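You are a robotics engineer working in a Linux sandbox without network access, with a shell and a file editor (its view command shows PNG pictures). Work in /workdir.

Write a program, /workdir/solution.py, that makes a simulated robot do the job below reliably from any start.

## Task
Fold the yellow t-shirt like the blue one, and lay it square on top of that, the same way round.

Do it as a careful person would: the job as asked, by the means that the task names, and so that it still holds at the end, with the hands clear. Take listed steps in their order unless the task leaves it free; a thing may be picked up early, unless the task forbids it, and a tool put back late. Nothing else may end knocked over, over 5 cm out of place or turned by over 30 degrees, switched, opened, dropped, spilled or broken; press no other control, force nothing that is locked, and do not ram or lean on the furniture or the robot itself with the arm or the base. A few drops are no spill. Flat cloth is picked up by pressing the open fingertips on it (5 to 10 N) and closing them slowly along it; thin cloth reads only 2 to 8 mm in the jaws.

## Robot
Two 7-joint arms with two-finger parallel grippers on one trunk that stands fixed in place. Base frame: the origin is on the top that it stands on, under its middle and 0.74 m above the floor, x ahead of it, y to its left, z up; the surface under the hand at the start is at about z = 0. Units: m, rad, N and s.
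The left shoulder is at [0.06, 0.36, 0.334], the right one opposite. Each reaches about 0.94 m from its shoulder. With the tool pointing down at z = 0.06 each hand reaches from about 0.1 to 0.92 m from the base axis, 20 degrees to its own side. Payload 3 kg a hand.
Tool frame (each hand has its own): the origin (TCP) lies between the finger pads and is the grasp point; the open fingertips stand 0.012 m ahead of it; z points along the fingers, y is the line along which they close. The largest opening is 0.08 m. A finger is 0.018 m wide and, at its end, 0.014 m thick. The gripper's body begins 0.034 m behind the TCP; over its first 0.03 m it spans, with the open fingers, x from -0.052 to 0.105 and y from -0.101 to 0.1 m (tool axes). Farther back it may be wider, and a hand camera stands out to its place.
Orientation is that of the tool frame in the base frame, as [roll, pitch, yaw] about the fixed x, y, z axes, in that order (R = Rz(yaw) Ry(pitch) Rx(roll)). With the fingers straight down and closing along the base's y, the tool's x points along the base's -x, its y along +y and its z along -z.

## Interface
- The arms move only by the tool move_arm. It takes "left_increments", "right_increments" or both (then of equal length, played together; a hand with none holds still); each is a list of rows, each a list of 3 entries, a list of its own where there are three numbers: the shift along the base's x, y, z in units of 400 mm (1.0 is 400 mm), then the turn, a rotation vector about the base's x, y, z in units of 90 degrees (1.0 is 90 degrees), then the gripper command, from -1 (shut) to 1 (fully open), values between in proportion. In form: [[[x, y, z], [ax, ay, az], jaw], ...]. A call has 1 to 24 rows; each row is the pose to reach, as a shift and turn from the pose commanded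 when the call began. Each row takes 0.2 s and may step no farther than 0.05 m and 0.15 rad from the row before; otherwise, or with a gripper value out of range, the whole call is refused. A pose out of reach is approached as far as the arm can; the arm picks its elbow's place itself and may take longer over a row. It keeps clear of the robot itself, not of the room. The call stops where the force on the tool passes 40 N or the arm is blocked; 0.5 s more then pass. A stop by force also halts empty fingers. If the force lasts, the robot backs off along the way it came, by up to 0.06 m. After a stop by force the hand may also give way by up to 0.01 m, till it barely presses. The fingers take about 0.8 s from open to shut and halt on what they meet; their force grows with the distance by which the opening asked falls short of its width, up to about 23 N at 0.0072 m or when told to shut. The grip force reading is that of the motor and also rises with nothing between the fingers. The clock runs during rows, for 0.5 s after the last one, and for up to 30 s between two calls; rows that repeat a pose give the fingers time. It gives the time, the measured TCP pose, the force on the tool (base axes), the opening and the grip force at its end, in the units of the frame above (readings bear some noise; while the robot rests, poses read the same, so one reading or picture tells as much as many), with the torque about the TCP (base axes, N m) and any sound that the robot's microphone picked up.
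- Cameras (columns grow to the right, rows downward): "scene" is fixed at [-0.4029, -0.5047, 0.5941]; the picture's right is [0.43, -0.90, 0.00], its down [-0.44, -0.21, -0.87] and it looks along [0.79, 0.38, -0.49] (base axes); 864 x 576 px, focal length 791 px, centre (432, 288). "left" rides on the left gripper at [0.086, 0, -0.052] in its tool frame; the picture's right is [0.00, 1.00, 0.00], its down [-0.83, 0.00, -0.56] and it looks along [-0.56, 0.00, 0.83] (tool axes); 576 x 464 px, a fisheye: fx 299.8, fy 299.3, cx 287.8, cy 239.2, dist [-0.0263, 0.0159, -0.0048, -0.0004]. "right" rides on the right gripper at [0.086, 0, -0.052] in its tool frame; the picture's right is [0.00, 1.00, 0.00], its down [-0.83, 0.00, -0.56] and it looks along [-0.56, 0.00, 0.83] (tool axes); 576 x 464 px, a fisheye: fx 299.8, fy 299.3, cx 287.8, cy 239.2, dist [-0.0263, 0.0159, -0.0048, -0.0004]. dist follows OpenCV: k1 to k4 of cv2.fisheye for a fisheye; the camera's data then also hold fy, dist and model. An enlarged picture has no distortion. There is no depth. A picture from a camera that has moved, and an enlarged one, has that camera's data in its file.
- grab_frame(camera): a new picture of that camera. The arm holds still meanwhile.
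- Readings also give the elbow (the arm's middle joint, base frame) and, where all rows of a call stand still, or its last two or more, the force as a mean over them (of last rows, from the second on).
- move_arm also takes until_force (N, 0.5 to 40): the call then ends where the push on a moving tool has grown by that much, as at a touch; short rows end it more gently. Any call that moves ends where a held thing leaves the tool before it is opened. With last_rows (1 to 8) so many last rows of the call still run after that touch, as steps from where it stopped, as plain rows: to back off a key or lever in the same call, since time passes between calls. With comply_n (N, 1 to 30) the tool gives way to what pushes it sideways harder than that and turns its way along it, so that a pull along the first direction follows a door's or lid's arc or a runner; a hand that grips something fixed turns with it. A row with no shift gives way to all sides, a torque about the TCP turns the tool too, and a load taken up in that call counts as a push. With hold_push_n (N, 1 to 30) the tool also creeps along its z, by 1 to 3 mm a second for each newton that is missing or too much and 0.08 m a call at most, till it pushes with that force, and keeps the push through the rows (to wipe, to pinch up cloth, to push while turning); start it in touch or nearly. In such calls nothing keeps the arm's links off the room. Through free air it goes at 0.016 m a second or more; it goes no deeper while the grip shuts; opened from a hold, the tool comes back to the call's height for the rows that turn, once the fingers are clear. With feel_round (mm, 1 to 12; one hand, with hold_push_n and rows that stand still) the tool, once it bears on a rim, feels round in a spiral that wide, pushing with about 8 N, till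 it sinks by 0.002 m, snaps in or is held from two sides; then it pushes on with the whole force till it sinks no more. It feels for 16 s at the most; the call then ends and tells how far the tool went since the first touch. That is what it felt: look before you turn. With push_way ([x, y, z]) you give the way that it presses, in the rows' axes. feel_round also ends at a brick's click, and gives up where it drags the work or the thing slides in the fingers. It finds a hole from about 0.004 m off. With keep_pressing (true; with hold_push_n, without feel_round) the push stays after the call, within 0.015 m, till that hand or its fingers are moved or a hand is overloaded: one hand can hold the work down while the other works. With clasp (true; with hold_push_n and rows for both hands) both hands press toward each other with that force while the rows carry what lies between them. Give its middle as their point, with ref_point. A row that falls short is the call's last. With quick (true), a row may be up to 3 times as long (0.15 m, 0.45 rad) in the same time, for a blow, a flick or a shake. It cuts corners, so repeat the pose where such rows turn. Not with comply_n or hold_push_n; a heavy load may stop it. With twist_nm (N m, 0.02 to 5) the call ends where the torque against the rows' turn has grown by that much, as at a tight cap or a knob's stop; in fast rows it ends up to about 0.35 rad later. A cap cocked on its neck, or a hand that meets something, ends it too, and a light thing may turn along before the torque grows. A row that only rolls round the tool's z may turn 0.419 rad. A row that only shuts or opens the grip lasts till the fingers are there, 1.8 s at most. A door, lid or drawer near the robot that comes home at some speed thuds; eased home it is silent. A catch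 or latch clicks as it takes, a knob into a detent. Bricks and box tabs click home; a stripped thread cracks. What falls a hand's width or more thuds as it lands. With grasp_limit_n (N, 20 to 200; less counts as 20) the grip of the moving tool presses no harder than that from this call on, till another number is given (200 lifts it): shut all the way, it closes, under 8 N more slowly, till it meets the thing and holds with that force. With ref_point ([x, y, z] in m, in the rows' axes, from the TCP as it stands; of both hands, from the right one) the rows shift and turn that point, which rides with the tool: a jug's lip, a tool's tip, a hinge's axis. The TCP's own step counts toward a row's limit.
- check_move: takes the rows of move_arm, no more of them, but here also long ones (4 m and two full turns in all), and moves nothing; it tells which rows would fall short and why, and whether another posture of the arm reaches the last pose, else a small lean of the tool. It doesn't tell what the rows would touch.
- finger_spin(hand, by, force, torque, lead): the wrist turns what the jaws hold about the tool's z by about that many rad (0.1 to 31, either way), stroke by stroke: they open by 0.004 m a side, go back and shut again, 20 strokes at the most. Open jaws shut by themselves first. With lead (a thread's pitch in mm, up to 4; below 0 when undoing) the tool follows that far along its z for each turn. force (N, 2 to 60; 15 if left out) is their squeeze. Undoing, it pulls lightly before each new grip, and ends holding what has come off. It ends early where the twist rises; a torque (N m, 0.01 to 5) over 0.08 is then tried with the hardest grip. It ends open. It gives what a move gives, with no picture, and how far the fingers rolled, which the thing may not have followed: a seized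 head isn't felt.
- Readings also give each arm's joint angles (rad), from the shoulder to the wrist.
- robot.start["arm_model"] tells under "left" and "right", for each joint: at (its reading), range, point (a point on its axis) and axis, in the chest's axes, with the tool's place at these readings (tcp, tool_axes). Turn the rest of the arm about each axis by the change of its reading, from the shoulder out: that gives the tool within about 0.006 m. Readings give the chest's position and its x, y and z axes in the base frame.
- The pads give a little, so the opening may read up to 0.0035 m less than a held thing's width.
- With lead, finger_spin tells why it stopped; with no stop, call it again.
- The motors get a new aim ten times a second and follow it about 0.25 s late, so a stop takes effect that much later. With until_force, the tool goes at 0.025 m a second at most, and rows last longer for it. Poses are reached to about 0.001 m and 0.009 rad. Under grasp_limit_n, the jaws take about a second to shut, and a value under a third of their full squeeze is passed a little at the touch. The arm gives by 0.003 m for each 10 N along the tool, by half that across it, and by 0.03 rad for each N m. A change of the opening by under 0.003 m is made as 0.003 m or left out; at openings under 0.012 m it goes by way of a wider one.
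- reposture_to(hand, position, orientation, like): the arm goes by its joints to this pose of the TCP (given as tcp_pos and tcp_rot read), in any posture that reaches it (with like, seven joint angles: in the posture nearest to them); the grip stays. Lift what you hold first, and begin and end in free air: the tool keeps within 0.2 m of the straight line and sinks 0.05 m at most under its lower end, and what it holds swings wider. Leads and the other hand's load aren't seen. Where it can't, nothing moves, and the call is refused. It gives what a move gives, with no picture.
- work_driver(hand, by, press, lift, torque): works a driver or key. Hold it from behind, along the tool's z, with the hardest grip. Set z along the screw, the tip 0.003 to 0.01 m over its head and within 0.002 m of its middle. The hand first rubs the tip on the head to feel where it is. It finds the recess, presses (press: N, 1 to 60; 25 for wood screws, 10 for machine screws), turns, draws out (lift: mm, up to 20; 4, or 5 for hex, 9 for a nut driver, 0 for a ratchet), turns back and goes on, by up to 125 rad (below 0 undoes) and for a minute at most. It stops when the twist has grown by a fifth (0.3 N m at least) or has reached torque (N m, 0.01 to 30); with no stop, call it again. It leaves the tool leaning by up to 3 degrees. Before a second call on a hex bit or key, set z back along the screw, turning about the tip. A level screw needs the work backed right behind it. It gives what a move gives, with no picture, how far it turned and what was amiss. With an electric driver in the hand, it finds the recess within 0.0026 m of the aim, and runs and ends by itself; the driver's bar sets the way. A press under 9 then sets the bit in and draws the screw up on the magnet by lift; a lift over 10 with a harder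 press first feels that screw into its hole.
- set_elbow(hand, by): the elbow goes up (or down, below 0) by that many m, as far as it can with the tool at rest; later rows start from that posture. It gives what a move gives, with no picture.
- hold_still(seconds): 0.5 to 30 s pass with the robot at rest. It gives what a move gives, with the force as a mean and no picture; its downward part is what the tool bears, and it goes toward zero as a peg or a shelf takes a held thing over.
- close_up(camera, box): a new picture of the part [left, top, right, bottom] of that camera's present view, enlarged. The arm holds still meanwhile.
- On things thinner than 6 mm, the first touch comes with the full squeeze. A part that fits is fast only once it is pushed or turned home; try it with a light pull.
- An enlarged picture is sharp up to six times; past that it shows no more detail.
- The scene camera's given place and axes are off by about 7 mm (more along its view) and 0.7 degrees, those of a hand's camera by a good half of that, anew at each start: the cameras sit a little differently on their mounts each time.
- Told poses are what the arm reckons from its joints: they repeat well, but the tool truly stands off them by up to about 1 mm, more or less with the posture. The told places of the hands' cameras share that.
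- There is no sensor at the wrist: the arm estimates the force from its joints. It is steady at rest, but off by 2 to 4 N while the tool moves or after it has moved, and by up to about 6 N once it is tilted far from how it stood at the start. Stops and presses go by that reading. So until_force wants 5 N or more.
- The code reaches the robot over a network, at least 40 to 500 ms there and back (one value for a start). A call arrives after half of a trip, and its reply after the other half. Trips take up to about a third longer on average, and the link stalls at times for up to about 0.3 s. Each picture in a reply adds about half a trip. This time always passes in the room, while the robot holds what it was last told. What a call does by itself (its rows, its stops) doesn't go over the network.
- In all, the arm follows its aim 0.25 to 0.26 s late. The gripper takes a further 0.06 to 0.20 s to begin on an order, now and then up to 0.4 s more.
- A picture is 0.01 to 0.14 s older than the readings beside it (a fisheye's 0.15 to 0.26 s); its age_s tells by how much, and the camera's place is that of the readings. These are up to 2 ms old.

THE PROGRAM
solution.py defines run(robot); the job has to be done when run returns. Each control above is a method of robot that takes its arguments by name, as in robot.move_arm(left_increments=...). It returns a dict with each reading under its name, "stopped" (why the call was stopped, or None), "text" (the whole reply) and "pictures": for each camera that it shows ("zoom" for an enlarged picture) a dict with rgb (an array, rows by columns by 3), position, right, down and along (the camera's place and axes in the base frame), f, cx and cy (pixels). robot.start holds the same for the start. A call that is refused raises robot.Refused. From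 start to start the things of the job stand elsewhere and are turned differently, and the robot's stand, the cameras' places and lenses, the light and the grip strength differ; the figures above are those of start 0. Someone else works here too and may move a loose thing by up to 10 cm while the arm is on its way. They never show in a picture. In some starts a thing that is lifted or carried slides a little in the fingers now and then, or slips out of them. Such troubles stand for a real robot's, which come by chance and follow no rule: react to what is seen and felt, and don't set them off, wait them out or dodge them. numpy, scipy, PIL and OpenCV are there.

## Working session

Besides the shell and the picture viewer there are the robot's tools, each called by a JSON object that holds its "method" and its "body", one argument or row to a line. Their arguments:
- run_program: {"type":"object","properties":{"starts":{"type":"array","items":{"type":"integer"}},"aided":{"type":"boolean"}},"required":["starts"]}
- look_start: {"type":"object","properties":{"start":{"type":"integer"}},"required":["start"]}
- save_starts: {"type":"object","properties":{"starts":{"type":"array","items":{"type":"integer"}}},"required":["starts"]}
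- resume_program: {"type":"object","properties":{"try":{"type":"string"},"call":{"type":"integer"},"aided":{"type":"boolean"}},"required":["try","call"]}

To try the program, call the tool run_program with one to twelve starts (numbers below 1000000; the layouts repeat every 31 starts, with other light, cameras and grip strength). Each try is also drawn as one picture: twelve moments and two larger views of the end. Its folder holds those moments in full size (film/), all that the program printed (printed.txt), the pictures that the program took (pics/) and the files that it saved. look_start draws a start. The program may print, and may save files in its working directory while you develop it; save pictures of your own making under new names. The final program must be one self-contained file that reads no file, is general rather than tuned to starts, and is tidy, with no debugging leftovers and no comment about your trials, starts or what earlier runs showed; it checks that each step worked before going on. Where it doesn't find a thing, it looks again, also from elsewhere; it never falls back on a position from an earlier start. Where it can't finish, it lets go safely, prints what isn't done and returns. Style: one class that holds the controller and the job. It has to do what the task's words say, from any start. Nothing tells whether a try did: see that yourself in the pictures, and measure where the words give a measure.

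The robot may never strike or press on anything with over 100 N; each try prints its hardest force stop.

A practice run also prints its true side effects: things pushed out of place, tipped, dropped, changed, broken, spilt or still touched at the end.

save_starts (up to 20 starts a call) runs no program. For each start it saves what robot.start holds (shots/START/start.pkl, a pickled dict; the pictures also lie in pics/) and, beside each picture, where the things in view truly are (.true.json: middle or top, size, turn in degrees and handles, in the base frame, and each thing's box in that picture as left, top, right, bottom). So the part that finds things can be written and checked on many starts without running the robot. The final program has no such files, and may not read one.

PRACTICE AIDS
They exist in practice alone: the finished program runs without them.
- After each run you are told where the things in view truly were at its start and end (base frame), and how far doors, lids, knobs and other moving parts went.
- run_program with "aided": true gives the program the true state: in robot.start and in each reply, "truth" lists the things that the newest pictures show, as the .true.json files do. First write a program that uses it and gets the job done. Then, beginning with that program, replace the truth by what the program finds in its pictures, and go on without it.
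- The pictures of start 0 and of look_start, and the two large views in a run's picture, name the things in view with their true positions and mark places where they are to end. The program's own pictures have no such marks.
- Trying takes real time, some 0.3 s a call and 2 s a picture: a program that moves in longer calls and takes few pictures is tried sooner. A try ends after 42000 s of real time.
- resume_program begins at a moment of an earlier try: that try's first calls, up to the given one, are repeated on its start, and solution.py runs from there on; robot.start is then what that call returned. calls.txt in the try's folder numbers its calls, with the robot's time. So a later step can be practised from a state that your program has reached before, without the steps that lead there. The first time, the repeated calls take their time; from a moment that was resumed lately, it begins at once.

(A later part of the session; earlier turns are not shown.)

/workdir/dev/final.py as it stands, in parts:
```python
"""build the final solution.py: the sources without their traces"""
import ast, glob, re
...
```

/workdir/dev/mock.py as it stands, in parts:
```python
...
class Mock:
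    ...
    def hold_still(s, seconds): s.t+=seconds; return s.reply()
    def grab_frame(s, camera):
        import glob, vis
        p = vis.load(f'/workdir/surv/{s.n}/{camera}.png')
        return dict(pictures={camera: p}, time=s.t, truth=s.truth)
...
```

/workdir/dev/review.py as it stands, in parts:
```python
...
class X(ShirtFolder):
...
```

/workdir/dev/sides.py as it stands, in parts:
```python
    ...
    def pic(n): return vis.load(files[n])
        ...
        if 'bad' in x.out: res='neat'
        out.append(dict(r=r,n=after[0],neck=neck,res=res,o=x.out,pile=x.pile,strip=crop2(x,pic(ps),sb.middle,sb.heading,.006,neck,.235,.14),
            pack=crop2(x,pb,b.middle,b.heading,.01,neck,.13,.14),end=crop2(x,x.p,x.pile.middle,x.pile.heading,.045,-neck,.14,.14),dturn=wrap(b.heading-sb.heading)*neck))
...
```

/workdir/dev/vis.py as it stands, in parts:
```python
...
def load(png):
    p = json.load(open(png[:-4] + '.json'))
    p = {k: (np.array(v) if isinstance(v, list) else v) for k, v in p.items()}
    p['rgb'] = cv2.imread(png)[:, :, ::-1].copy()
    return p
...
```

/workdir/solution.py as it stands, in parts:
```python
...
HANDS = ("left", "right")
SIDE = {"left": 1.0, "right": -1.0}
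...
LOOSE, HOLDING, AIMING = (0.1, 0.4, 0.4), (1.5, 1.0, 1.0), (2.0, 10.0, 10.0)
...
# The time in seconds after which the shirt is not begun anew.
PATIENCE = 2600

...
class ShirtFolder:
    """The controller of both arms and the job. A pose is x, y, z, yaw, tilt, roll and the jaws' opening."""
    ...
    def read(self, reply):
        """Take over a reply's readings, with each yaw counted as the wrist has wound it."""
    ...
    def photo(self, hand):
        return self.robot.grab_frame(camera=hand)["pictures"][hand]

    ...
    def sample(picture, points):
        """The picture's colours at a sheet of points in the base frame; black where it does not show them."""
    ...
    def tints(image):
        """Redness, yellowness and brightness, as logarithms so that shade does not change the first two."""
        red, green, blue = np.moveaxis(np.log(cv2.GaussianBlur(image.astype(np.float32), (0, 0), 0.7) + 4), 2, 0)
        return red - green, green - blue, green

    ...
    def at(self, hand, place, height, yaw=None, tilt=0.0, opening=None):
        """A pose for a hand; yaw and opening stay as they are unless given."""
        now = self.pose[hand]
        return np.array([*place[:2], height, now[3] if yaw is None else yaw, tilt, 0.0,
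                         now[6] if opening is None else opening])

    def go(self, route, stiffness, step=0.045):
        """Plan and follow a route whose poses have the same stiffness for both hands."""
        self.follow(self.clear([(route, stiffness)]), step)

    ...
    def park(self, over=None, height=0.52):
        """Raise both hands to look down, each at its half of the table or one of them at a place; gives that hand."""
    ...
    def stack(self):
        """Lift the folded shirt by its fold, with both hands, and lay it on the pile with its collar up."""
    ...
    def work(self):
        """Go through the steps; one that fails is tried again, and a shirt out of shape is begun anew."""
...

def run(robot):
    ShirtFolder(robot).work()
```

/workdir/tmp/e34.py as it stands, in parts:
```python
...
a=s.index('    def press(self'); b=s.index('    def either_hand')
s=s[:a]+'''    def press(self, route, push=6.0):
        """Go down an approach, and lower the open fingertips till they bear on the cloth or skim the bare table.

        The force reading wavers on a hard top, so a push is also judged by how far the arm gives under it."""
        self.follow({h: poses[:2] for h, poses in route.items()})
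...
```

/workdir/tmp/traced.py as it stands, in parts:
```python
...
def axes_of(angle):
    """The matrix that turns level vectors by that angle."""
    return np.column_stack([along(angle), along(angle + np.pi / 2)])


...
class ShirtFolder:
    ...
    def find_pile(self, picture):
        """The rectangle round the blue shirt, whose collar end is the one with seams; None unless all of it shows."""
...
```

```bash
cd /workdir; cat > dev/pileerr2.py <<'E'
import sys,os,glob,json,pickle; sys.path[:0]=['/workdir/dev','/workdir/tmp']
from review import *
def truth(n):
    for f in glob.glob(f'/workdir/shots/{n}/pics/*.true.json'):
        for t in json.load(open(f))['things']:
            if 'blue' in t['name']: return t
R=np.load('tmp/sides.npy'); x=X()
for d in sorted(glob.glob('runs/05[89]_*')):
    n=int(d.split('start')[1]); T=truth(n); q=R[R[:,1]==n]
    fs=sorted(glob.glob(d+'/pics/*_left.png')+glob.glob(d+'/pics/*_right.png'),key=lambda f:int(os.path.basename(f).split('_')[0]))[2:4]
    out=[]
    for f in fs:
        p=vis.load(f); pl=x.find_pile(p)
        if pl: out.append(f"{f[-9:-4]} dy={pl.middle[1]-p['position'][1]:+.2f} "+(f"err(ahead,left)={(1000*(pl.middle-T['centre'][:2])@axes_of(pl.heading)).round()}" if T else f"{pl.middle}"))
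    print(n,T and T['centre'],'left-offset of fold',(-q[:,2]*q[:,5]).round(),*out)
print(truth(224))
E
python dev/pileerr2.py
```

```text
192 None left-offset of fold [-5. -2. -1.] _left dy=-0.49 [ 0.216 -0.145] right dy=+0.20 [ 0.197 -0.142]
193 [0.33, 0.235, 0.031] left-offset of fold [-14.   1. -14. -10. -14.  -9.] _left dy=-0.10 err(ahead,left)=[-4. -4.] right dy=+0.56 err(ahead,left)=[ 3. 16.]
194 None left-offset of fold [-10.] _left dy=-0.24 [0.249 0.099] right dy=+0.45 [0.253 0.114]
195 [0.356, 0.288, 0.031] left-offset of fold [-10.  -7.] _left dy=-0.05 err(ahead,left)=[-2.  0.] right dy=+0.64 err(ahead,left)=[ 1. -9.]
196 [0.155, -0.588, 0.031] left-offset of fold [-0.] right dy=-0.25 err(ahead,left)=[-8.  0.]
197 [0.305, -0.464, 0.031] left-offset of fold [-0. -9. -3.] right dy=-0.13 err(ahead,left)=[ 1. -7.]
198 [0.317, -0.504, 0.031] left-offset of fold [-4.] right dy=-0.17 err(ahead,left)=[-2. -1.]
199 [0.301, -0.221, 0.031] left-offset of fold [-4.] _left dy=-0.57 err(ahead,left)=[-7. -9.] right dy=+0.11 err(ahead,left)=[ 3. -7.]
200 None left-offset of fold [-6.  1.] _left dy=-0.57 [ 0.272 -0.227] right dy=+0.10 [ 0.275 -0.237]
201 [0.295, 0.213, 0.031] left-offset of fold [-13. -10.] _left dy=-0.13 err(ahead,left)=[-2.  0.] right dy=+0.54 err(ahead,left)=[-3.  8.]
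202 None left-offset of fold [8.] _left dy=-0.02 [0.322 0.321] right dy=+0.66 [0.32 0.32]
203 [0.31, 0.314, 0.031] left-offset of fold [2.] _left dy=-0.02 err(ahead,left)=[-2. -1.] right dy=+0.64 err(ahead,left)=[ 5. 12.]
204 None left-offset of fold [5.] _left dy=-0.12 [0.343 0.217] right dy=+0.56 [0.345 0.216]
205 None left-offset of fold [-2.] _left dy=-0.50 [ 0.206 -0.157] right dy=+0.19 [ 0.201 -0.152]
206 [0.255, -0.501, 0.031] left-offset of fold [-12.  -6.  -1.] right dy=-0.17 err(ahead,left)=[ 0. -8.]
207 None left-offset of fold [22. 13. 14.] _left dy=-0.19 [0.198 0.152] right dy=+0.50 [0.21  0.157]
224 [0.33, 0.235, 0.031] left-offset of fold [17. 24. 10.] _left dy=-0.11 err(ahead,left)=[-5.  8.] right dy=+0.58 err(ahead,left)=[-8.  0.]
228 [0.305, -0.464, 0.031] left-offset of fold [-8. 11.  4.] right dy=-0.12 err(ahead,left)=[-7. -3.]
{'name': 'folded blue t-shirt', 'centre': [0.33, 0.235, 0.031], 'size': [0.189, 0.229, 0.021], 'yaw': 95.0, 'tilt': 0, 'foot_top_z': [0.021, 0.042], 'box': [448, 305, 639, 447]}
```

```bash
cd /workdir; python - <<'E'
s=open('tmp/final_059.py').read().replace("PATIENCE = 2600","PATIENCE = 4100")
s=s.replace('''def run(robot):
    ShirtFolder(robot).work()
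''','''def run(robot):
    x = ShirtFolder(robot)
    if not robot.start.get("truth"):
        return x.work()
    x.park()
    first = {h: x.photo(h) for h in HANDS}
    x.read(robot.hold_still(seconds=1.0))
    for h in HANDS:
        print(h, [t for t in robot.grab_frame(camera=h).get("truth", []) if "blue" in str(t)])
    route = {}
    for h, picture in first.items():
        eye, turn = np.array(picture["position"][:2]), -1.3 * SIDE[h]
        route[h] = [x.at(h, eye + axes_of(turn) @ (x.pose[h][:2] - eye), x.pose[h][2], x.pose[h][3] + turn, x.pose[h][4])]
    x.go(route, [AIMING])
    second = {h: x.photo(h) for h in HANDS}
    x.read(robot.hold_still(seconds=1.0))
    second = {h: x.photo(h) for h in HANDS}
''')
open('solution.py','w').write(s)
E
python - <<'E'
import sys; sys.path[:0]=['/workdir/dev','/workdir']
import solution as so, numpy as np; from mock import Mock
np.set_printoptions(precision=3,suppress=True)
for n in (0,7,12):
    x=so.ShirtFolder(Mock(n)); x.park(); route={}
    for h in so.HANDS:
        eye,turn=x.pose[h][:2]-[.062,0],-1.3*so.SIDE[h]
        route[h]=[x.at(h, eye + so.axes_of(turn) @ (x.pose[h][:2] - eye), x.pose[h][2], x.pose[h][3] + turn, x.pose[h][4])]
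    x.go(route,[so.AIMING]); print(x.pose, np.array(x.state['left_joint angles']))
E
grep -n "truth" dev/*.py | head -5
```

```text
{'left': array([ 0.335,  0.281,  0.52 , -1.3  ,  0.351, -0.   ,  0.08 ]), 'right': array([ 0.335, -0.28 ,  0.52 ,  1.299,  0.349,  0.   ,  0.08 ])} [-0.111 -0.762  0.373  2.214 -0.067  1.799 -1.165]
{'left': array([ 0.335,  0.281,  0.52 , -1.283,  0.352, -0.001,  0.08 ]), 'right': array([ 0.335, -0.28 ,  0.52 ,  1.302,  0.35 ,  0.   ,  0.08 ])} [ 0.597 -0.683 -0.074  2.195 -0.294  1.884 -0.792]
{'left': array([ 0.334,  0.28 ,  0.52 , -1.019,  0.381, -0.013,  0.08 ]), 'right': array([ 0.334, -0.281,  0.52 ,  1.298,  0.351,  0.   ,  0.08 ])} [ 0.664 -0.623 -0.146  2.135 -0.259  1.967 -0.515]
dev/base.py:81:        for t in s.get("truth", []):
dev/base.py:89:        if "truth" in r:
dev/base.py:90:            print(tag, [t for t in r["truth"] if "yellow" in t["name"]])
dev/base.py:103:        for t in r.get("truth", []):
dev/devbase.py:65:        for t in r.get('truth', []):
```

```bash
cd /workdir; sed -i 's/if not robot.start.get("truth"):/if "truth" not in robot.start:/' solution.py; tail -20 solution.py | head -6; cp solution.py tmp/probe_060.py
```

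```text
            print(f"Nor is all put back: {trouble}.")


def run(robot):
    x = ShirtFolder(robot)
    if "truth" not in robot.start:
```

{"method": "run_program", "body": {
  "starts": [193,195,197,200,201,192,204,205,206,207,224,228],
  "aided": true
}}

```text
start 193: the program ran to its end; ended at 11 s after 12 calls; force stops 0; side effects: none; picture: runs/061_start193/film.png
truly, at the start (base frame, m): yellow t-shirt middle [0.241, -0.138, 0.022], its own corners (two of the hem, then the upper outer ends) [[0.287, -0.107, 0.003], [0.237, -0.145, 0.002], [0.198, -0.082, 0.001], [0.303, -0.245, 0.002]], the middle of its top edge [0.201, -0.18, 0.002], 22% lying open; folded blue t-shirt middle [0.33, 0.235, 0.031], turned 95.0 degrees; folded white t-shirt middle [0.318, 0.227, 0.01], turned 93.0 degrees
truly, at the end (base frame, m): yellow t-shirt middle [0.241, -0.138, 0.022], its own corners (two of the hem, then the upper outer ends) [[0.287, -0.107, 0.003], [0.237, -0.145, 0.002], [0.198, -0.082, 0.001], [0.303, -0.245, 0.002]], the middle of its top edge [0.201, -0.18, 0.002], 22% lying open
left []
right []

start 195: the program ran to its end; ended at 13 s after 12 calls; force stops 0; side effects: none; picture: runs/061_start195/film.png
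truly, at the start (base frame, m): yellow t-shirt middle [0.228, -0.099, 0.022], its own corners (two of the hem, then the upper outer ends) [[0.277, -0.073, 0.003], [0.224, -0.105, 0.002], [0.192, -0.038, 0.001], [0.277, -0.212, 0.002]], the middle of its top edge [0.184, -0.136, 0.002], 22% lying open; folded blue t-shirt middle [0.356, 0.288, 0.031], turned 97.0 degrees
truly, at the end (base frame, m): yellow t-shirt middle [0.228, -0.099, 0.022], its own corners (two of the hem, then the upper outer ends) [[0.277, -0.073, 0.003], [0.224, -0.105, 0.002], [0.192, -0.038, 0.001], [0.277, -0.212, 0.002]], the middle of its top edge [0.184, -0.136, 0.002], 22% lying open
left []
right []

start 197: the program ran to its end; ended at 11 s after 12 calls; force stops 0; side effects: none; picture: runs/061_start197/film.png
truly, at the start (base frame, m): yellow t-shirt middle [0.149, -0.141, 0.022], its own corners (two of the hem, then the upper outer ends) [[0.098, -0.163, 0.003], [0.154, -0.136, 0.002], [0.18, -0.204, 0.001], [0.109, -0.025, 0.002]], the middle of its top edge [0.196, -0.108, 0.002], 22% lying open; folded blue t-shirt middle [0.305, -0.464, 0.031], turned -122.0 degrees; folded white t-shirt middle [0.313, -0.461, 0.01], turned -124.0 degrees; wooden peg middle [0.516, 0.34, 0.012], turned -87.0 degrees; peg tin middle [0.54, 0.34, 0.018], turned -90.0 degrees; wooden peg middle [0.54, 0.34, 0.012], turned 88.0 degrees; wooden peg middle [0.563, 0.34, 0.012], turned -92.0 degrees
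truly, at the end (base frame, m): yellow t-shirt middle [0.149, -0.141, 0.022], its own corners (two of the hem, then the upper outer ends) [[0.098, -0.163, 0.003], [0.154, -0.136, 0.002], [0.18, -0.204, 0.001], [0.109, -0.025, 0.002]], the middle of its top edge [0.196, -0.108, 0.002], 22% lying open
left []
right []

start 200: the program ran to its end; ended at 12 s after 12 calls; force stops 0; side effects: none; picture: runs/061_start200/film.png
truly, at the start (base frame, m): yellow t-shirt middle [0.194, 0.1, 0.022], its own corners (two of the hem, then the upper outer ends) [[0.144, 0.076, 0.003], [0.198, 0.106, 0.002], [0.228, 0.039, 0.001], [0.148, 0.214, 0.002]], the middle of its top edge [0.239, 0.136, 0.002], 22% lying open; wooden peg middle [0.516, 0.64, 0.012], turned -87.0 degrees; wooden peg middle [0.54, 0.64, 0.012], turned 88.0 degrees; peg tin middle [0.54, 0.64, 0.018], turned -90.0 degrees; wooden peg middle [0.563, 0.64, 0.012], turned -92.0 degrees
truly, at the end (base frame, m): yellow t-shirt middle [0.194, 0.1, 0.022], its own corners (two of the hem, then the upper outer ends) [[0.144, 0.076, 0.003], [0.198, 0.106, 0.002], [0.228, 0.039, 0.001], [0.148, 0.214, 0.002]], the middle of its top edge [0.239, 0.136, 0.002], 22% lying open
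left []
right []

start 201: the program ran to its end; ended at 13 s after 12 calls; force stops 0; side effects: none; picture: runs/061_start201/film.png
truly, at the start (base frame, m): yellow t-shirt middle [0.256, -0.048, 0.022], its own corners (two of the hem, then the upper outer ends) [[0.302, -0.018, 0.003], [0.253, -0.054, 0.002], [0.214, 0.008, 0.001], [0.316, -0.155, 0.002]], the middle of its top edge [0.216, -0.09, 0.002], 22% lying open; folded blue t-shirt middle [0.295, 0.213, 0.031], turned 70.0 degrees
truly, at the end (base frame, m): yellow t-shirt middle [0.256, -0.048, 0.022], its own corners (two of the hem, then the upper outer ends) [[0.302, -0.018, 0.003], [0.253, -0.054, 0.002], [0.214, 0.008, 0.001], [0.316, -0.155, 0.002]], the middle of its top edge [0.216, -0.09, 0.002], 22% lying open
left []
right []

start 192: the program ran to its end; ended at 10 s after 12 calls; force stops 0; side effects: none; picture: runs/061_start192/film.png
truly, at the start (base frame, m): yellow t-shirt middle [0.17, 0.088, 0.022], its own corners (two of the hem, then the upper outer ends) [[0.12, 0.064, 0.003], [0.174, 0.094, 0.002], [0.203, 0.026, 0.001], [0.124, 0.202, 0.002]], the middle of its top edge [0.215, 0.124, 0.002], 22% lying open; wooden peg middle [0.516, 0.64, 0.012], turned -87.0 degrees; wooden peg middle [0.54, 0.64, 0.012], turned 88.0 degrees; peg tin middle [0.54, 0.64, 0.018], turned -90.0 degrees; wooden peg middle [0.563, 0.64, 0.012], turned -92.0 degrees
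truly, at the end (base frame, m): yellow t-shirt middle [0.17, 0.088, 0.022], its own corners (two of the hem, then the upper outer ends) [[0.12, 0.064, 0.003], [0.174, 0.094, 0.002], [0.203, 0.026, 0.001], [0.124, 0.202, 0.002]], the middle of its top edge [0.215, 0.124, 0.002], 22% lying open
left []
right []

start 204: the program ran to its end; ended at 12 s after 12 calls; force stops 0; side effects: none; picture: runs/061_start204/film.png
truly, at the start (base frame, m): yellow t-shirt middle [0.277, -0.188, 0.022], its own corners (two of the hem, then the upper outer ends) [[0.332, -0.188, 0.003], [0.271, -0.192, 0.002], [0.272, -0.118, 0.001], [0.269, -0.311, 0.002]], the middle of its top edge [0.22, -0.201, 0.002], 22% lying open
truly, at the end (base frame, m): yellow t-shirt middle [0.277, -0.188, 0.022], its own corners (two of the hem, then the upper outer ends) [[0.332, -0.188, 0.003], [0.271, -0.192, 0.002], [0.272, -0.118, 0.001], [0.269, -0.311, 0.002]], the middle of its top edge [0.22, -0.201, 0.002], 22% lying open
left []
right []

start 205: the program ran to its end; ended at 10 s after 12 calls; force stops 0; side effects: none; picture: runs/061_start205/film.png
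truly, at the start (base frame, m): yellow t-shirt middle [0.187, 0.121, 0.022], its own corners (two of the hem, then the upper outer ends) [[0.133, 0.111, 0.003], [0.193, 0.125, 0.002], [0.204, 0.053, 0.001], [0.173, 0.243, 0.002]], the middle of its top edge [0.24, 0.143, 0.002], 22% lying open; wooden peg middle [0.466, 0.69, 0.012], turned -87.0 degrees; wooden peg middle [0.49, 0.69, 0.012], turned 88.0 degrees; peg tin middle [0.49, 0.69, 0.018], turned -90.0 degrees; wooden peg middle [0.513, 0.69, 0.012], turned -92.0 degrees
truly, at the end (base frame, m): yellow t-shirt middle [0.187, 0.121, 0.022], its own corners (two of the hem, then the upper outer ends) [[0.133, 0.111, 0.003], [0.193, 0.125, 0.002], [0.204, 0.053, 0.001], [0.173, 0.243, 0.002]], the middle of its top edge [0.24, 0.143, 0.002], 22% lying open
left []
right []

start 206: the program ran to its end; ended at 13 s after 12 calls; force stops 0; side effects: none; picture: runs/061_start206/film.png
truly, at the start (base frame, m): yellow t-shirt middle [0.177, -0.062, 0.022], its own corners (two of the hem, then the upper outer ends) [[0.139, -0.102, 0.003], [0.179, -0.055, 0.002], [0.231, -0.107, 0.001], [0.094, 0.029, 0.002]], the middle of its top edge [0.207, -0.012, 0.002], 21% lying open; folded blue t-shirt middle [0.255, -0.501, 0.031], turned -73.0 degrees; folded white t-shirt middle [0.264, -0.49, 0.01], turned -76.0 degrees
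truly, at the end (base frame, m): yellow t-shirt middle [0.177, -0.062, 0.022], its own corners (two of the hem, then the upper outer ends) [[0.139, -0.102, 0.003], [0.179, -0.055, 0.002], [0.231, -0.107, 0.001], [0.094, 0.029, 0.002]], the middle of its top edge [0.207, -0.012, 0.002], 21% lying open
left []
right []

start 207: the program ran to its end; ended at 10 s after 12 calls; force stops 0; side effects: none; picture: runs/061_start207/film.png
truly, at the start (base frame, m): yellow t-shirt middle [0.23, -0.145, 0.022], its own corners (two of the hem, then the upper outer ends) [[0.278, -0.117, 0.003], [0.227, -0.151, 0.002], [0.191, -0.087, 0.001], [0.285, -0.255, 0.002]], the middle of its top edge [0.188, -0.184, 0.002], 22% lying open
truly, at the end (base frame, m): yellow t-shirt middle [0.23, -0.145, 0.022], its own corners (two of the hem, then the upper outer ends) [[0.278, -0.117, 0.003], [0.227, -0.151, 0.002], [0.191, -0.087, 0.001], [0.285, -0.255, 0.002]], the middle of its top edge [0.188, -0.184, 0.002], 22% lying open
left []
right []

start 224: the program ran to its end; ended at 9 s after 12 calls; force stops 0; side effects: none; picture: runs/061_start224/film.png
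truly, at the start (base frame, m): yellow t-shirt middle [0.241, -0.138, 0.022], its own corners (two of the hem, then the upper outer ends) [[0.287, -0.107, 0.003], [0.238, -0.145, 0.002], [0.198, -0.082, 0.001], [0.303, -0.245, 0.002]], the middle of its top edge [0.201, -0.18, 0.002], 22% lying open; folded blue t-shirt middle [0.33, 0.235, 0.031], turned 95.0 degrees; folded white t-shirt middle [0.318, 0.228, 0.01], turned 93.0 degrees
truly, at the end (base frame, m): yellow t-shirt middle [0.241, -0.138, 0.022], its own corners (two of the hem, then the upper outer ends) [[0.287, -0.107, 0.003], [0.238, -0.145, 0.002], [0.198, -0.082, 0.001], [0.303, -0.245, 0.002]], the middle of its top edge [0.201, -0.18, 0.002], 22% lying open
left []
right []

start 228: the program ran to its end; ended at 12 s after 12 calls; force stops 0; side effects: none; picture: runs/061_start228/film.png
truly, at the start (base frame, m): yellow t-shirt middle [0.149, -0.141, 0.022], its own corners (two of the hem, then the upper outer ends) [[0.098, -0.163, 0.003], [0.154, -0.136, 0.002], [0.18, -0.204, 0.001], [0.109, -0.025, 0.002]], the middle of its top edge [0.196, -0.108, 0.002], 22% lying open; folded blue t-shirt middle [0.305, -0.464, 0.031], turned -122.0 degrees; folded white t-shirt middle [0.313, -0.461, 0.01], turned -124.0 degrees
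truly, at the end (base frame, m): yellow t-shirt middle [0.149, -0.141, 0.022], its own corners (two of the hem, then the upper outer ends) [[0.098, -0.163, 0.003], [0.154, -0.136, 0.002], [0.18, -0.204, 0.001], [0.109, -0.025, 0.002]], the middle of its top edge [0.196, -0.108, 0.002], 22% lying open
left []
right []
```

```bash
cd /workdir; sed 's/^PATIENCE = 2600/PATIENCE = 4100/' tmp/final_059.py > solution.py; cat > dev/calib.py <<'E'
import sys,os,glob,json,pickle; sys.path[:0]=['/workdir/dev','/workdir/tmp']
from review import *
def truth(n):
    for f in glob.glob(f'/workdir/shots/{n}/pics/*.true.json'):
        for t in json.load(open(f))['things']:
            if 'blue' in t['name']: return t
x=X()
def grain(p,pts):
    b=x.tints(x.sample(p,pts))[2]
    return np.clip(b-cv2.GaussianBlur(b,(0,0),4),-0.05,0.05)
def solve(p,q,R=.18,cell=.001,z=0.01):
    eye=p['position']; a=np.arange(-R,R,cell)
    pts=np.stack(np.meshgrid(eye[0]+a,eye[1]+a,z,indexing='ij'),3)[:,:,0]; k=int(round(.025/cell))
    g=[grain(s,pts) for s in (p,q)]
    m=cv2.matchTemplate(g[1],g[0][k:-k,k:-k],cv2.TM_CCOEFF_NORMED)
    s=(np.array(np.unravel_index(m.argmax(),m.shape))-k)*cell
    A=[np.array([s_['right'],s_['down']])[:,:2] for s_ in (p,q)]
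    d=np.linalg.solve((A[0]-A[1]).T,s)
    return d,d@A[0],m.max(),g,m
if __name__=='__main__':
  E={}; ims=[]
  for d in sorted(glob.glob('runs/061_*')):
    n=int(d.split('start')[1]); T=truth(n)
    for h in HANDS:
        P=[vis.load(f) for f in sorted(glob.glob(d+f'/pics/*_{h}.png'))[1:]]
        out=[]
        for i,j,kw in ((0,2,{}),(1,3,{}),(1,3,dict(cell=.002)),(1,3,dict(R=.1))):
            dd,w,sc,g,m=solve(P[i],P[j],**kw); out.append(f"{(w*1000).round(1)} {sc:.2f}")
        dd,w,sc,g,m=solve(P[1],P[3]); E[n,h]=w
        ims.append(np.hstack([cv2.resize((v/.1+.5)*255,(200,200)) for v in g]+[cv2.resize(np.clip(m,0,1)*255,(200,200))]))
        pl=x.find_pile(P[1]); e=''
        if pl and abs(pl.middle[1]-P[1]['position'][1])<.3 and T: e=f"true-seen {(1000*(T['centre'][:2]-pl.middle)).round(1)}"
        print(n,f'{h:5}',' | '.join(out),f"moved {np.linalg.norm(P[1]['position']-P[3]['position'])*1000:.0f} turn {np.arccos(P[1]['right']@P[3]['right']):.2f}",e)
  pickle.dump(E,open('tmp/camerr.pkl','wb'))
  cv2.imwrite('tmp/a.png',np.vstack([np.hstack(ims[i:i+3]) for i in range(0,24,3)][2:]))
E
python dev/calib.py
```

```text
192 left  [-1.7  0.8] 0.84 | [-2.8  1. ] 0.85 | [-3.3  1.6] 0.93 | [-2.8  1. ] 0.85 moved 2 turn 1.30 
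192 right [ 2.3 -0.1] 0.88 | [ 4.6 -2.5] 0.89 | [ 3.7 -2. ] 0.96 | [ 3.7 -2. ] 0.89 moved 19 turn 1.00 
193 left  [-4.5 -2.3] 0.81 | [-3.2 -1.3] 0.82 | [-3.7 -0.7] 0.93 | [-3.2 -1.3] 0.86 moved 0 turn 1.29 true-seen [-5.9 -4.1]
193 right [4.2 8.2] 0.87 | [4.2 8.2] 0.88 | [4.7 8.9] 0.93 | [4.2 8.2] 0.88 moved 1 turn 1.30 
195 left  [-1.2  0.2] 0.75 | [-1.7  0.9] 0.77 | [-1.   1.4] 0.90 | [-1.7  0.9] 0.83 moved 3 turn 1.26 true-seen [-3.   0.2]
195 right [ 3.1 -1.3] 0.86 | [ 3.1 -1.3] 0.87 | [ 3.6 -0.7] 0.93 | [ 3.1 -1.3] 0.88 moved 1 turn 1.30 
197 left  [0.3 6.2] 0.56 | [-0.7  8.1] 0.56 | [-2.1  8.6] 0.77 | [-2.1  8.6] 0.59 moved 20 turn 0.97 
197 right [0.9 9. ] 0.82 | [0.4 8.3] 0.81 | [1.1 7.8] 0.92 | [0.4 8.3] 0.80 moved 6 turn 1.21 true-seen [2.6 6. ]
200 left  [3.  0.2] 0.56 | [1.8 0.3] 0.54 | [1.3 1. ] 0.80 | [0.7 0.5] 0.51 moved 1 turn 1.30 
200 right [1.  1.8] 0.90 | [1.4 0.4] 0.90 | [1.  1.8] 0.94 | [1.4 0.4] 0.91 moved 18 turn 1.02 
201 left  [-2.8 -0.7] 0.53 | [-2.5  0.5] 0.50 | [-2.5  0.5] 0.78 | [-2.  -0.2] 0.56 moved 9 turn 1.16 true-seen [-2.9  0.2]
201 right [5.7 6.1] 0.66 | [5.7 6.1] 0.64 | [6.3 5.6] 0.88 | [5.7 6.1] 0.68 moved 1 turn 1.30 
204 left  [-0.3  4.3] 0.85 | [0.8 6.2] 0.83 | [1.3 5.3] 0.93 | [0.  5.7] 0.85 moved 14 turn 1.08 
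204 right [0.5 4.8] 0.64 | [1.2 4.3] 0.63 | [0.7 3.6] 0.83 | [1.2 4.3] 0.66 moved 1 turn 1.30 
205 left  [-4.1 -0. ] 0.75 | [-3.7  3.5] 0.75 | [-3.  4.] 0.90 | [-3.7  3.5] 0.73 moved 1 turn 1.30 
205 right [0. 0.] 0.51 | [0. 0.] 0.50 | [0. 0.] 0.75 | [ 1.  -0.5] 0.53 moved 23 turn 0.91 
206 left  [-7.2  5.9] 0.79 | [-6.5  6.4] 0.78 | [-6.5  6.4] 0.92 | [-6.5  6.4] 0.81 moved 7 turn 1.19 
206 right [-3.6  9. ] 0.57 | [-3.1  9.6] 0.53 | [-3.6  9. ] 0.80 | [-3.6  9. ] 0.57 moved 0 turn 1.30 true-seen [-2.7  8. ]
207 left  [ 6.8 -0.8] 0.73 | [6.5 5.5] 0.74 | [7.5 6. ] 0.90 | [6.5 5.5] 0.76 moved 25 turn 0.88 
207 right [0.2 7.1] 0.80 | [-1.4  6.3] 0.80 | [-0.9  6.9] 0.92 | [-1.4  6.3] 0.74 moved 2 turn 1.30 
224 left  [-8.2  7.4] 0.89 | [-6.3 11. ] 0.89 | [-7.  10.5] 0.96 | [-7.  10.5] 0.91 moved 7 turn 1.18 true-seen [-9.3  9.9]
224 right [-4.3  1.2] 0.90 | [-5.3 -0.1] 0.90 | [-5.9  0.4] 0.96 | [-5.3 -0.1] 0.90 moved 1 turn 1.30 
228 left  [-2.4 -3.7] 0.34 | [-1.6 -3.2] 0.34 | [-0.7 -2.7] 0.61 | [ 3.2 -1.6] 0.33 moved 15 turn 1.05 
228 right [4.6 0.6] 0.83 | [4.6 0.6] 0.83 | [4.6 0.6] 0.93 | [4.6 0.6] 0.80 moved 0 turn 1.30 true-seen [ 7.7 -1.6][ WARN:0@4.631] global loadsave.cpp:1063 imwrite_ Unsupported depth image for selected encoder is fallbacked to CV_8U.
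```

View /workdir/tmp/a.png

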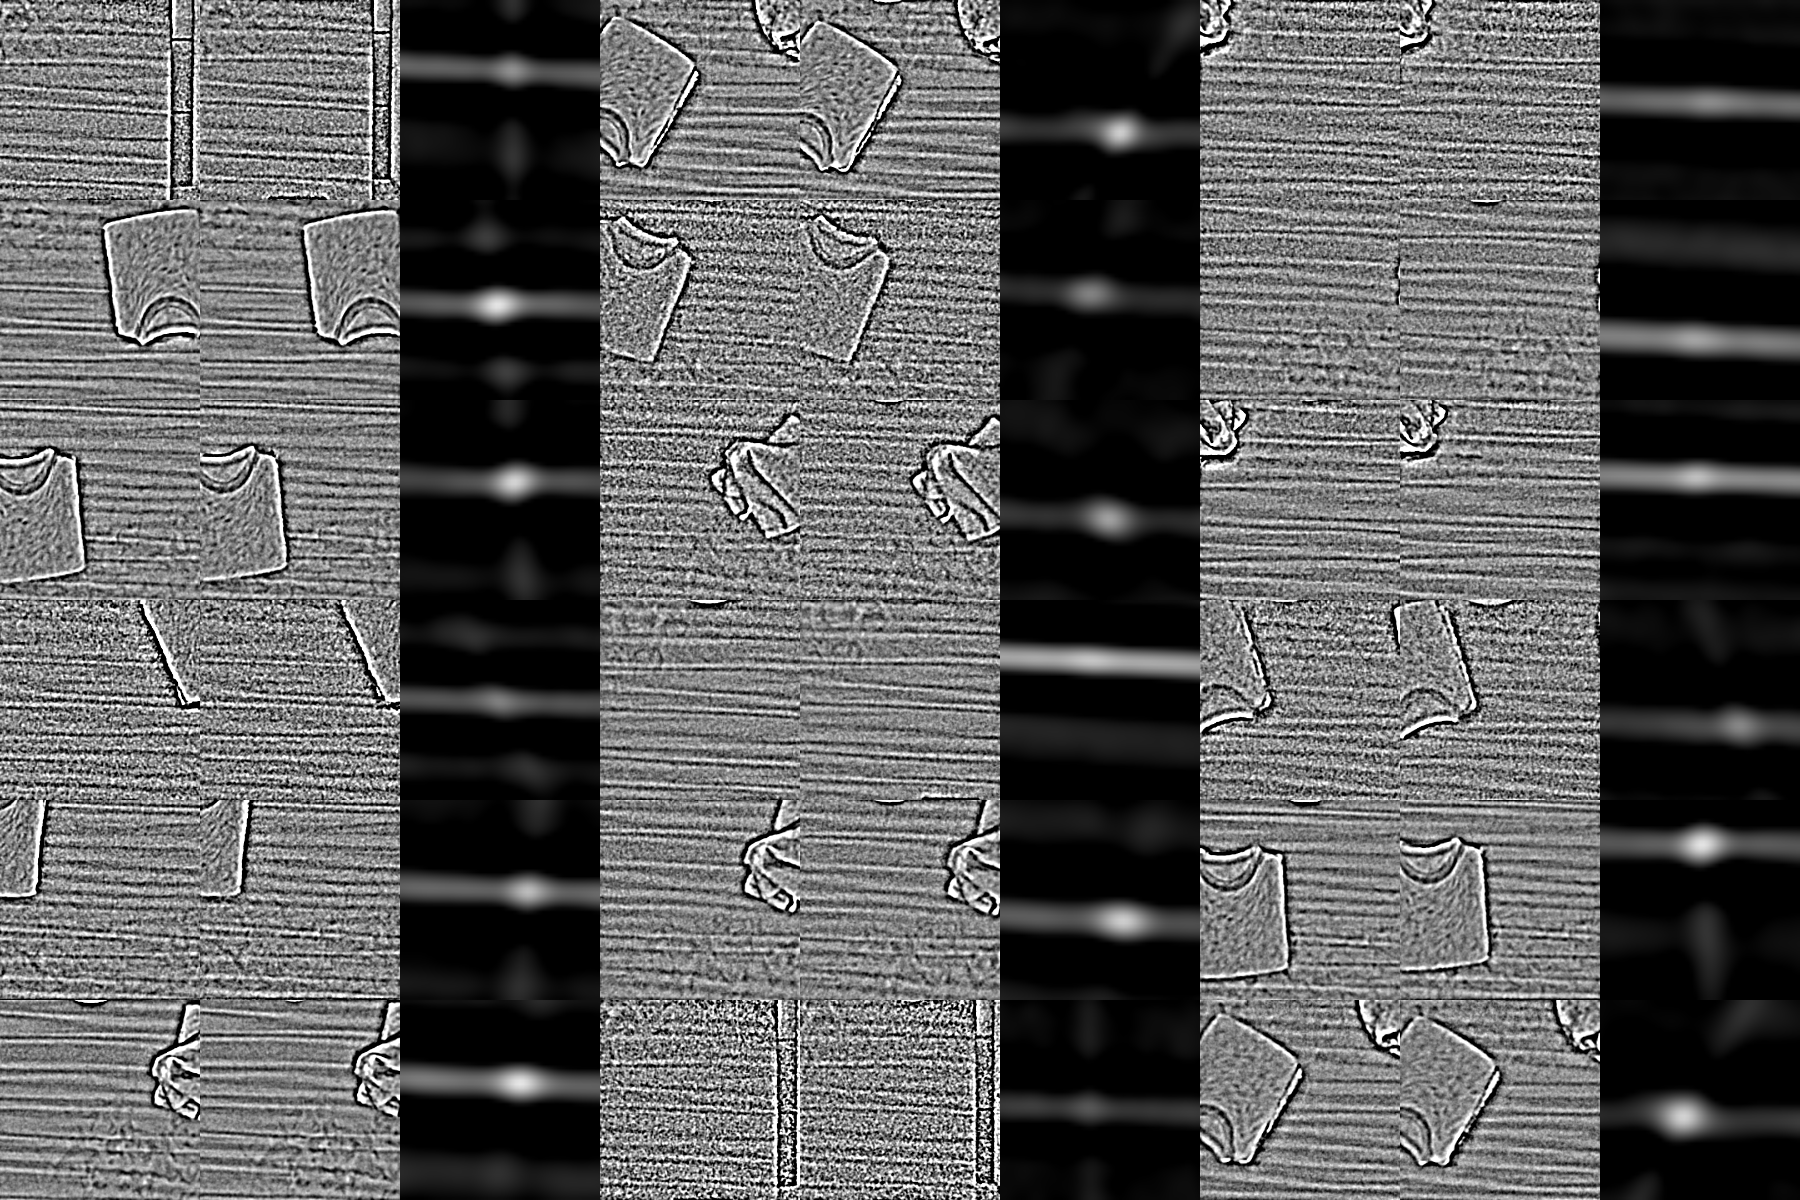

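```bash
cd /workdir; cat > dev/calib2.py <<'E'
from calib import *
def sim(p,q,R=.2,cell=.002):
    eye=p['position']; a=np.arange(-R,R,cell)
    pts=np.stack(np.meshgrid(eye[0]+a,eye[1]+a,.005,indexing='ij'),3)[:,:,0]
    g=[grain(s,pts) for s in (p,q)]; W=np.eye(2,3,dtype=np.float32)
    _,W=cv2.findTransformECC(g[1],g[0],W,cv2.MOTION_AFFINE,(3,60,1e-5),None,3)
    c=np.array([len(a)/2]*2); s=(W[:,:2]@c+W[:,2]-c)[::-1]*cell*1000
    return f"shift {s.round(1)} scale {100*(W[1,1]-1):+.2f}% rot {np.degrees(W[1,0]):+.2f} told {((p['position']-q['position'])*1000).round(1)} {((p['along']-q['along'])*600).round(1)}"
for d in sorted(glob.glob('runs/061_*')):
    calls=[l.split() for l in open(d+'/calls.txt')]
    print(d,[c[1] for c in calls][:7])
    for h in HANDS:
        P=[vis.load(f) for f in sorted(glob.glob(d+f'/pics/*_{h}.png'))[1:]]
        print('  ',f'{h:5}',P[0]['age_s'],sim(P[0],P[1]),'||',sim(P[2],P[3]))
E
python dev/calib2.py
```

```text
runs/061_start192 ['3.3', '3.3', '3.4', '5.0', '5.1', '5.2', '7.8']
   left  0.234 shift [-1.6 -2. ] scale +0.09% rot +0.04 told [ 0.1 -0.8  0.2] [0.4 0.8 0.1] || shift [ 0.3 -0.6] scale -0.01% rot +0.29 told [0.1 0.  0.1] [-0.5  0.2 -0.1]
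   right 0.234 shift [-1.1 -2.5] scale +0.07% rot -0.04 told [-0.1 -0.3  0. ] [0.6 1.  0.1] || shift [-0.1  0.1] scale -0.01% rot +0.15 told [0. 0. 0.] [ 0.  -0.1  0. ]
runs/061_start193 ['2.8', '3.0', '3.2', '5.0', '5.1', '5.3', '8.1']
   left  0.217 shift [-1.1  0.8] scale +0.07% rot +0.01 told [-0.2  0.  -0.1] [ 1.1 -0.8  0.4] || shift [-0.2 -0.7] scale -0.01% rot -0.20 told [0.1 0.  0. ] [-0.4  0.2 -0.1]
   right 0.188 shift [-0.4 -0.1] scale -0.01% rot +0.02 told [-0.1  0.1  0. ] [ 0.  -0.1  0. ] || shift [-0.1  0.1] scale +0.01% rot +0.09 told [0. 0. 0.] [ 0.  -0.1  0. ]
runs/061_start195 ['2.9', '3.2', '3.7', '5.6', '5.9', '6.4', '9.4']
   left  0.223 shift [-1.2  0.6] scale +0.00% rot +0.03 told [-0.2  0.2  0. ] [ 0.5 -0.2  0.1] || shift [-0.1 -0. ] scale +0.00% rot -0.09 told [0. 0. 0.] [-0.1 -0.1  0. ]
   right 0.155 shift [0.  0.1] scale -0.00% rot +0.02 told [0.  0.1 0. ] [-0.1  0.   0. ] || shift [ 0.1 -0.1] scale +0.02% rot +0.01 told [0.1 0.  0. ] [-0.1  0.   0. ]
runs/061_start197 ['3.3', '3.5', '3.7', '5.4', '5.6', '5.8', '8.5']
   left  0.189 shift [-1.   1.1] scale -0.04% rot -0.04 told [-0.2  0.3 -0.2] [ 0.6 -0.6  0.1] || shift [1.3 0.6] scale +0.03% rot +0.14 told [-0.1  0.   0. ] [-0.1  0.1  0. ]
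   right 0.229 shift [-0.4  0.1] scale -0.01% rot +0.01 told [-0.1  0.1  0.1] [0. 0. 0.] || shift [ 0.2 -0.3] scale -0.02% rot -0.05 told [ 0.1 -0.1  0. ] [-0.1 -0.1  0. ]
runs/061_start200 ['3.3', '3.5', '3.8', '5.6', '5.8', '6.1', '8.9']
   left  0.191 shift [-1.1 -0.8] scale -0.03% rot -0.02 told [-0.1 -0.3  0.1] [0.2 0.1 0.1] || shift [-0.1 -0.5] scale +0.03% rot -0.13 told [0.1 0.1 0.1] [-0.1 -0.1  0. ]
   right 0.212 shift [-0.3 -0.3] scale -0.00% rot -0.02 told [-0.1  0.   0. ] [0.  0.1 0. ] || shift [-0.1  0. ] scale -0.03% rot +0.04 told [0. 0. 0.] [0. 0. 0.]
runs/061_start201 ['2.9', '3.2', '3.7', '5.7', '6.0', '6.4', '9.4']
   left  0.23 shift [-0.6  0.7] scale +0.02% rot +0.06 told [-0.2  0.1  0. ] [ 0.4 -0.4  0.1] || shift [-0.1 -0.1] scale +0.02% rot -0.10 told [ 0.  -0.1  0. ] [-0.1  0.1 -0.1]
   right 0.186 shift [-0.  -0.1] scale -0.00% rot -0.01 told [0.  0.  0.1] [-0.1  0.   0. ] || shift [0.  0.1] scale -0.03% rot +0.02 told [0. 0. 0.] [0.1 0.1 0. ]
runs/061_start204 ['4.1', '4.2', '4.4', '6.1', '6.2', '6.5', '9.2']
   left  0.17 shift [-0.8  1.5] scale -0.01% rot -0.03 told [-0.4  0.5 -0.3] [ 0.8 -1.   0.2] || shift [-0.2 -0.2] scale -0.01% rot -0.11 told [ 0.  -0.1  0. ] [ 0.  -0.1  0. ]
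   right 0.232 shift [-0.3  0.3] scale -0.00% rot +0.01 told [-0.1  0.1  0.1] [ 0.  -0.1  0. ] || shift [-0.1  0.2] scale +0.10% rot +0.11 told [0.  0.  0.1] [-0.1 -0.1  0. ]
runs/061_start205 ['3.0', '3.2', '3.3', '5.0', '5.2', '5.3', '8.1']
   left  0.219 shift [-2.8  2.1] scale -0.01% rot -0.01 told [ 0.   0.2 -0.2] [-0.1  0.1  0. ] || shift [-0.3 -0.3] scale -0.06% rot -0.19 told [0. 0. 0.] [-0.1  0.2 -0.1]
   right 0.22 shift [ 0.1 -0.2] scale -0.00% rot -0.06 told [-0.1 -0.1  0. ] [ 0.  -0.1  0. ] || shift [0.  0.6] scale +0.03% rot +0.12 told [-0.1  0.   0. ] [0.1 0.1 0. ]
runs/061_start206 ['3.3', '3.6', '4.0', '6.0', '6.5', '6.8', '9.9']
   left  0.21 shift [-0.2  0.2] scale +0.04% rot +0.02 told [-0.1  0.2  0. ] [ 0.5 -0.2  0.1] || shift [-0.2  0.1] scale -0.01% rot -0.07 told [0. 0. 0.] [0.1 0.1 0. ]
   right 0.188 shift [ 0.1 -0.2] scale -0.07% rot +0.02 told [0. 0. 0.] [-0.1  0.   0. ] || shift [-0.  0.] scale -0.04% rot +0.04 told [0. 0. 0.] [-0.1  0.   0. ]
runs/061_start207 ['3.2', '3.2', '3.3', '4.9', '5.0', '5.0', '7.7']
   left  0.213 shift [-4.3  2.1] scale +0.08% rot -0.02 told [-0.2 -0.3 -0.4] [ 1.5 -1.9  0.4] || shift [ 0.6 -0.4] scale -0.00% rot +0.02 told [ 0.  -0.1  0.1] [0.1 0.1 0. ]
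   right 0.224 shift [-1.7  1.2] scale +0.03% rot +0.01 told [-0.1  0.2  0. ] [ 0.1 -0.4  0. ] || shift [-0.1 -0. ] scale -0.02% rot +0.17 told [ 0.  -0.1  0. ] [-0.1  0.1  0.1]
runs/061_start224 ['2.8', '2.9', '3.0', '4.6', '4.7', '4.8', '7.4']
   left  0.235 shift [-2.6  2.9] scale -0.03% rot -0.03 told [-0.3  0.4 -1.1] [ 1.3 -1.3  0.3] || shift [-0.  -0.1] scale -0.02% rot +0.05 told [ 0.  -0.3  0.1] [-0.1  0.2  0. ]
   right 0.231 shift [-2.   0.2] scale -0.05% rot -0.02 told [-0.3  0.1  0. ] [ 0.8 -0.1  0.2] || shift [-0.1 -0.2] scale +0.01% rot +0.19 told [0.  0.1 0. ] [-0.1 -0.1 -0.1]
runs/061_start228 ['3.3', '3.5', '3.9', '5.7', '6.0', '6.3', '9.2']
   left  0.203 shift [0.2 1.2] scale +0.15% rot -0.02 told [-0.1  0.2  0. ] [ 0.5 -0.7  0.2] || shift [-0.   0.3] scale +0.05% rot -0.01 told [ 0.  -0.1  0.1] [ 0.  -0.1  0. ]
   right 0.191 shift [-0.  -0.1] scale +0.01% rot +0.01 told [-0.1  0.   0.1] [-0.1  0.1  0. ] || shift [-0.   0.1] scale +0.02% rot +0.03 told [0. 0. 0.] [-0.1  0.1  0. ]
```

```bash
cd /workdir; python - <<'E'
s=open('dev/sides.py').read()
s=s.replace("out.append(dict(r=r,","out.append(dict(eyes=[pic(ps)['position'],pb['position'],x.p['position']],mids=[sb.middle,b.middle],r=r,")
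open('dev/sides.py','w').write(s)
E
python dev/sides.py tmp/sides.pkl $(ls -d runs/05[89]_* | sed 's/runs\///; s/start//') >/dev/null; python dev/sides_stat.py tmp/sides.pkl > /dev/null; cat > dev/calib3.py <<'E'
from calib import *
E=pickle.load(open('tmp/camerr.pkl','rb')); D=pickle.load(open('tmp/sides.pkl','rb')); R=np.load('tmp/sides.npy')
names='run start neck away near fold top wfold wtop s_hem s_mid s_top bend p_fold p_top skew ahead turn miss over width ok'.split()
aim={}; rows=[]
for o,r in zip(D,R):
    v=dict(zip(names,r)); n=int(v['start']); a=aim.setdefault(o['r'],np.array([2.,4.])*(v['run']==59)).copy()
    if v['run']==59: aim[o['r']]+=0.3*np.clip(o['o']['square']['shift']*1000,-20,20)
    if (n,'left') not in E: continue
    hp='left' if o['pile'][0][1]>0 else 'right'
    hs=['left' if m[1]>(-.05 if n in(197,228) else 0) else 'right' for m in o['mids']]
    ep=-E[n,hp]@axes_of(o['pile'][1])*1000   # seen-true pile (ahead,left)
    es=E[n,hs[0]]*1000; eb=E[n,hs[1]]*1000    # true-seen
    neck=o['neck']
    pred_near=-neck*(ep[1]+a[1])-eb[0]; pred_ahead=ep[0]+a[0]+neck*eb[1]
    rows.append([v['run'],n,neck,o['mids'][1][1]*1000,pred_near,v['near'],v['fold'],v['top'],pred_ahead,v['ahead'],es[0],es[1]*neck,v['s_hem'],v['s_mid'],v['s_top'],v['skew'],v['width']])
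rows=np.array(rows); nm='run start neck y pred near fold top pred_a ahead ex eneck s_hem s_mid s_top skew width'.split()
print(' '.join(f'{n:>6}' for n in nm))
for r in rows: print(' '.join(f'{v:6.0f}' for v in r))
for k in (58,59):
    q=rows[rows[:,0]==k]
    for a,b in ((5,4),(6,4),(7,4),(9,8)): print(k,nm[a],f"raw {q[:,a].mean():.1f}+-{q[:,a].std():.1f}  residual {(q[:,a]-q[:,b]).mean():.1f}+-{(q[:,a]-q[:,b]).std():.1f}")
for a,b in ((5,4),(6,4),(7,4),(9,8),(12,10),(13,10),(14,10),(15,10),(16,10)):
    A=np.c_[rows[:,0]==58,rows[:,0]==59,rows[:,b]]; c=np.linalg.lstsq(A,rows[:,a],rcond=None)[0]; print(nm[a],'~',nm[b],c,'sd',rows[:,a].std().round(1),'->',(rows[:,a]-A@c).std().round(1))
E
python dev/calib3.py
```

```text
   run  start   neck      y   pred   near   fold    top pred_a  ahead     ex  eneck  s_hem  s_mid  s_top   skew  width
    58    192      1    120     -2     13      5     12     -1      3     -3      1    161    158    145     -4    184
    58    192      1     92     -2     -9      2    -14     -1      3     -3      1    168    174    162      0    193
    58    192      1     93     -2     -2      1     -4     -1      2     -3      1    168    169    163     -1    200
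    58    193     -1    -79     -5     -4    -14     -7    -12    -20      4     -8    156    154    154     -2    177
    58    193     -1    -93     -5      6      1      6    -12     -1      4     -8    153    158    149     -0    190
    58    193     -1    -89     -5     -7    -14     -7    -12     -6      4     -8    153    159    150     -0    171
    58    193     -1    -88     -5    -14    -10    -14    -12     11      4     -8    155    155    153      6    197
    58    193     -1    -82     -5    -14    -14    -12    -12     -9      4     -8    170    165    159      6    193
    58    193     -1    -77     -5    -13     -9    -14    -12    -17      4     -8    169    159    155     -2    191
    58    195     -1    -73     -2    -11    -10    -11     -0      5      3      1    171    169    166      2    207
    58    195     -1    -78     -2     -6     -7     -7     -0      5      3      1    160    158    166      3    189
    58    197     -1    -77     -8     -6     -0     -6     -5      6      0     -8    169    168    154      2    188
    58    197      1     85      8     13      9     14     12     22     -1      8    164    170    169     -2    197
    58    197     -1    -98     -8    -15     -3    -16     -5    -23      0     -8    172    169    170      0    196
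    58    200      1     81     -2     -4      6     -4     -1    -12      2      0    146    160    153      2    213
    58    200      1     90     -2     -2     -1     -2     -1      2      2      0    163    158    147     -2    189
    58    201     -1    -89     -6    -14    -13    -14     -9    -10      6     -6    155    157    152      0    171
    58    201     -1    -89     -6    -13    -10    -13     -9     -2      6     -6    158    154    150      4    175
    59    204     -1    -81      9     -7      5     -7     -1     -4      1     -4    169    167    166      4    188
    59    205      1    132     -0     10      2     10      5      0     -4      3    167    166    169     -1    201
    59    206      1     95     13      9     12     10      8      9     -6      6    171    178    168      0    205
    59    206      1     90     10     10      6     10      5      6     -6      6    172    168    156      1    206
    59    206      1     77      7     -3      1     -3      4      5     -6      6    168    178    176      6    198
    59    207     -1   -118     11     34     22     22      2      3     -1     -6    172    166    162      1    216
    59    207     -1   -125      5      1     13      3      1      7     -1     -6    171    167    170     -1    213
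    59    207     -1   -115      5     14     14     10     -1      6     -1     -6    166    169    163      1    193
    59    224     -1    -74     21     22     17     19     -3     -1     -5      0    167    166    171      4    229
    59    224     -1    -80     15     19     24     20     -2      6     -5      0    155    175    170      4    204
    59    224     -1    -82      9      5     10      4     -4      1     -5      0    172    169    171      4    203
    59    228      1    120      0     16      8     16     -5     -5     -2     -3    158    171    167      1    192
    59    228     -1    -70      2      3     11      3     -1      4      5     -1    168    176    173      2    218
    59    228      1     85     -4      2     -4      3     -5     -2     -2     -3    163    171    159     -1    178
58 near raw -5.8+-8.5  residual -2.3+-6.8
58 fold raw -4.6+-7.3  residual -1.1+-6.1
58 top raw -6.3+-8.6  residual -2.9+-6.9
58 ahead raw -2.3+-11.0  residual 2.8+-8.9
59 near raw 9.6+-10.4  residual 2.2+-9.8
59 fold raw 10.1+-7.7  residual 2.7+-5.9
59 top raw 8.7+-8.4  residual 1.3+-8.3
59 ahead raw 2.5+-4.0  residual 2.3+-3.6
near ~ pred [-2.654  2.944  0.901] sd 12.1 -> 8.2
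fold ~ pred [-1.462  3.426  0.907] sd 10.4 -> 6.0
top ~ pred [-3.511  2.677  0.813] sd 11.3 -> 7.5
ahead ~ pred_a [2.469 2.289 0.942] sd 9.0 -> 7.1
s_hem ~ ex [162.92  165.426  -0.567] sd 7.0 -> 6.3
s_mid ~ ex [163.634 168.066  -0.826] sd 7.0 -> 4.9
s_top ~ ex [157.36  166.032  -0.407] sd 8.5 -> 6.5
skew ~ ex [0.433 2.143 0.111] sd 2.5 -> 2.4
width ~ ex [192.001 200.497  -0.919] sd 13.5 -> 11.5
```

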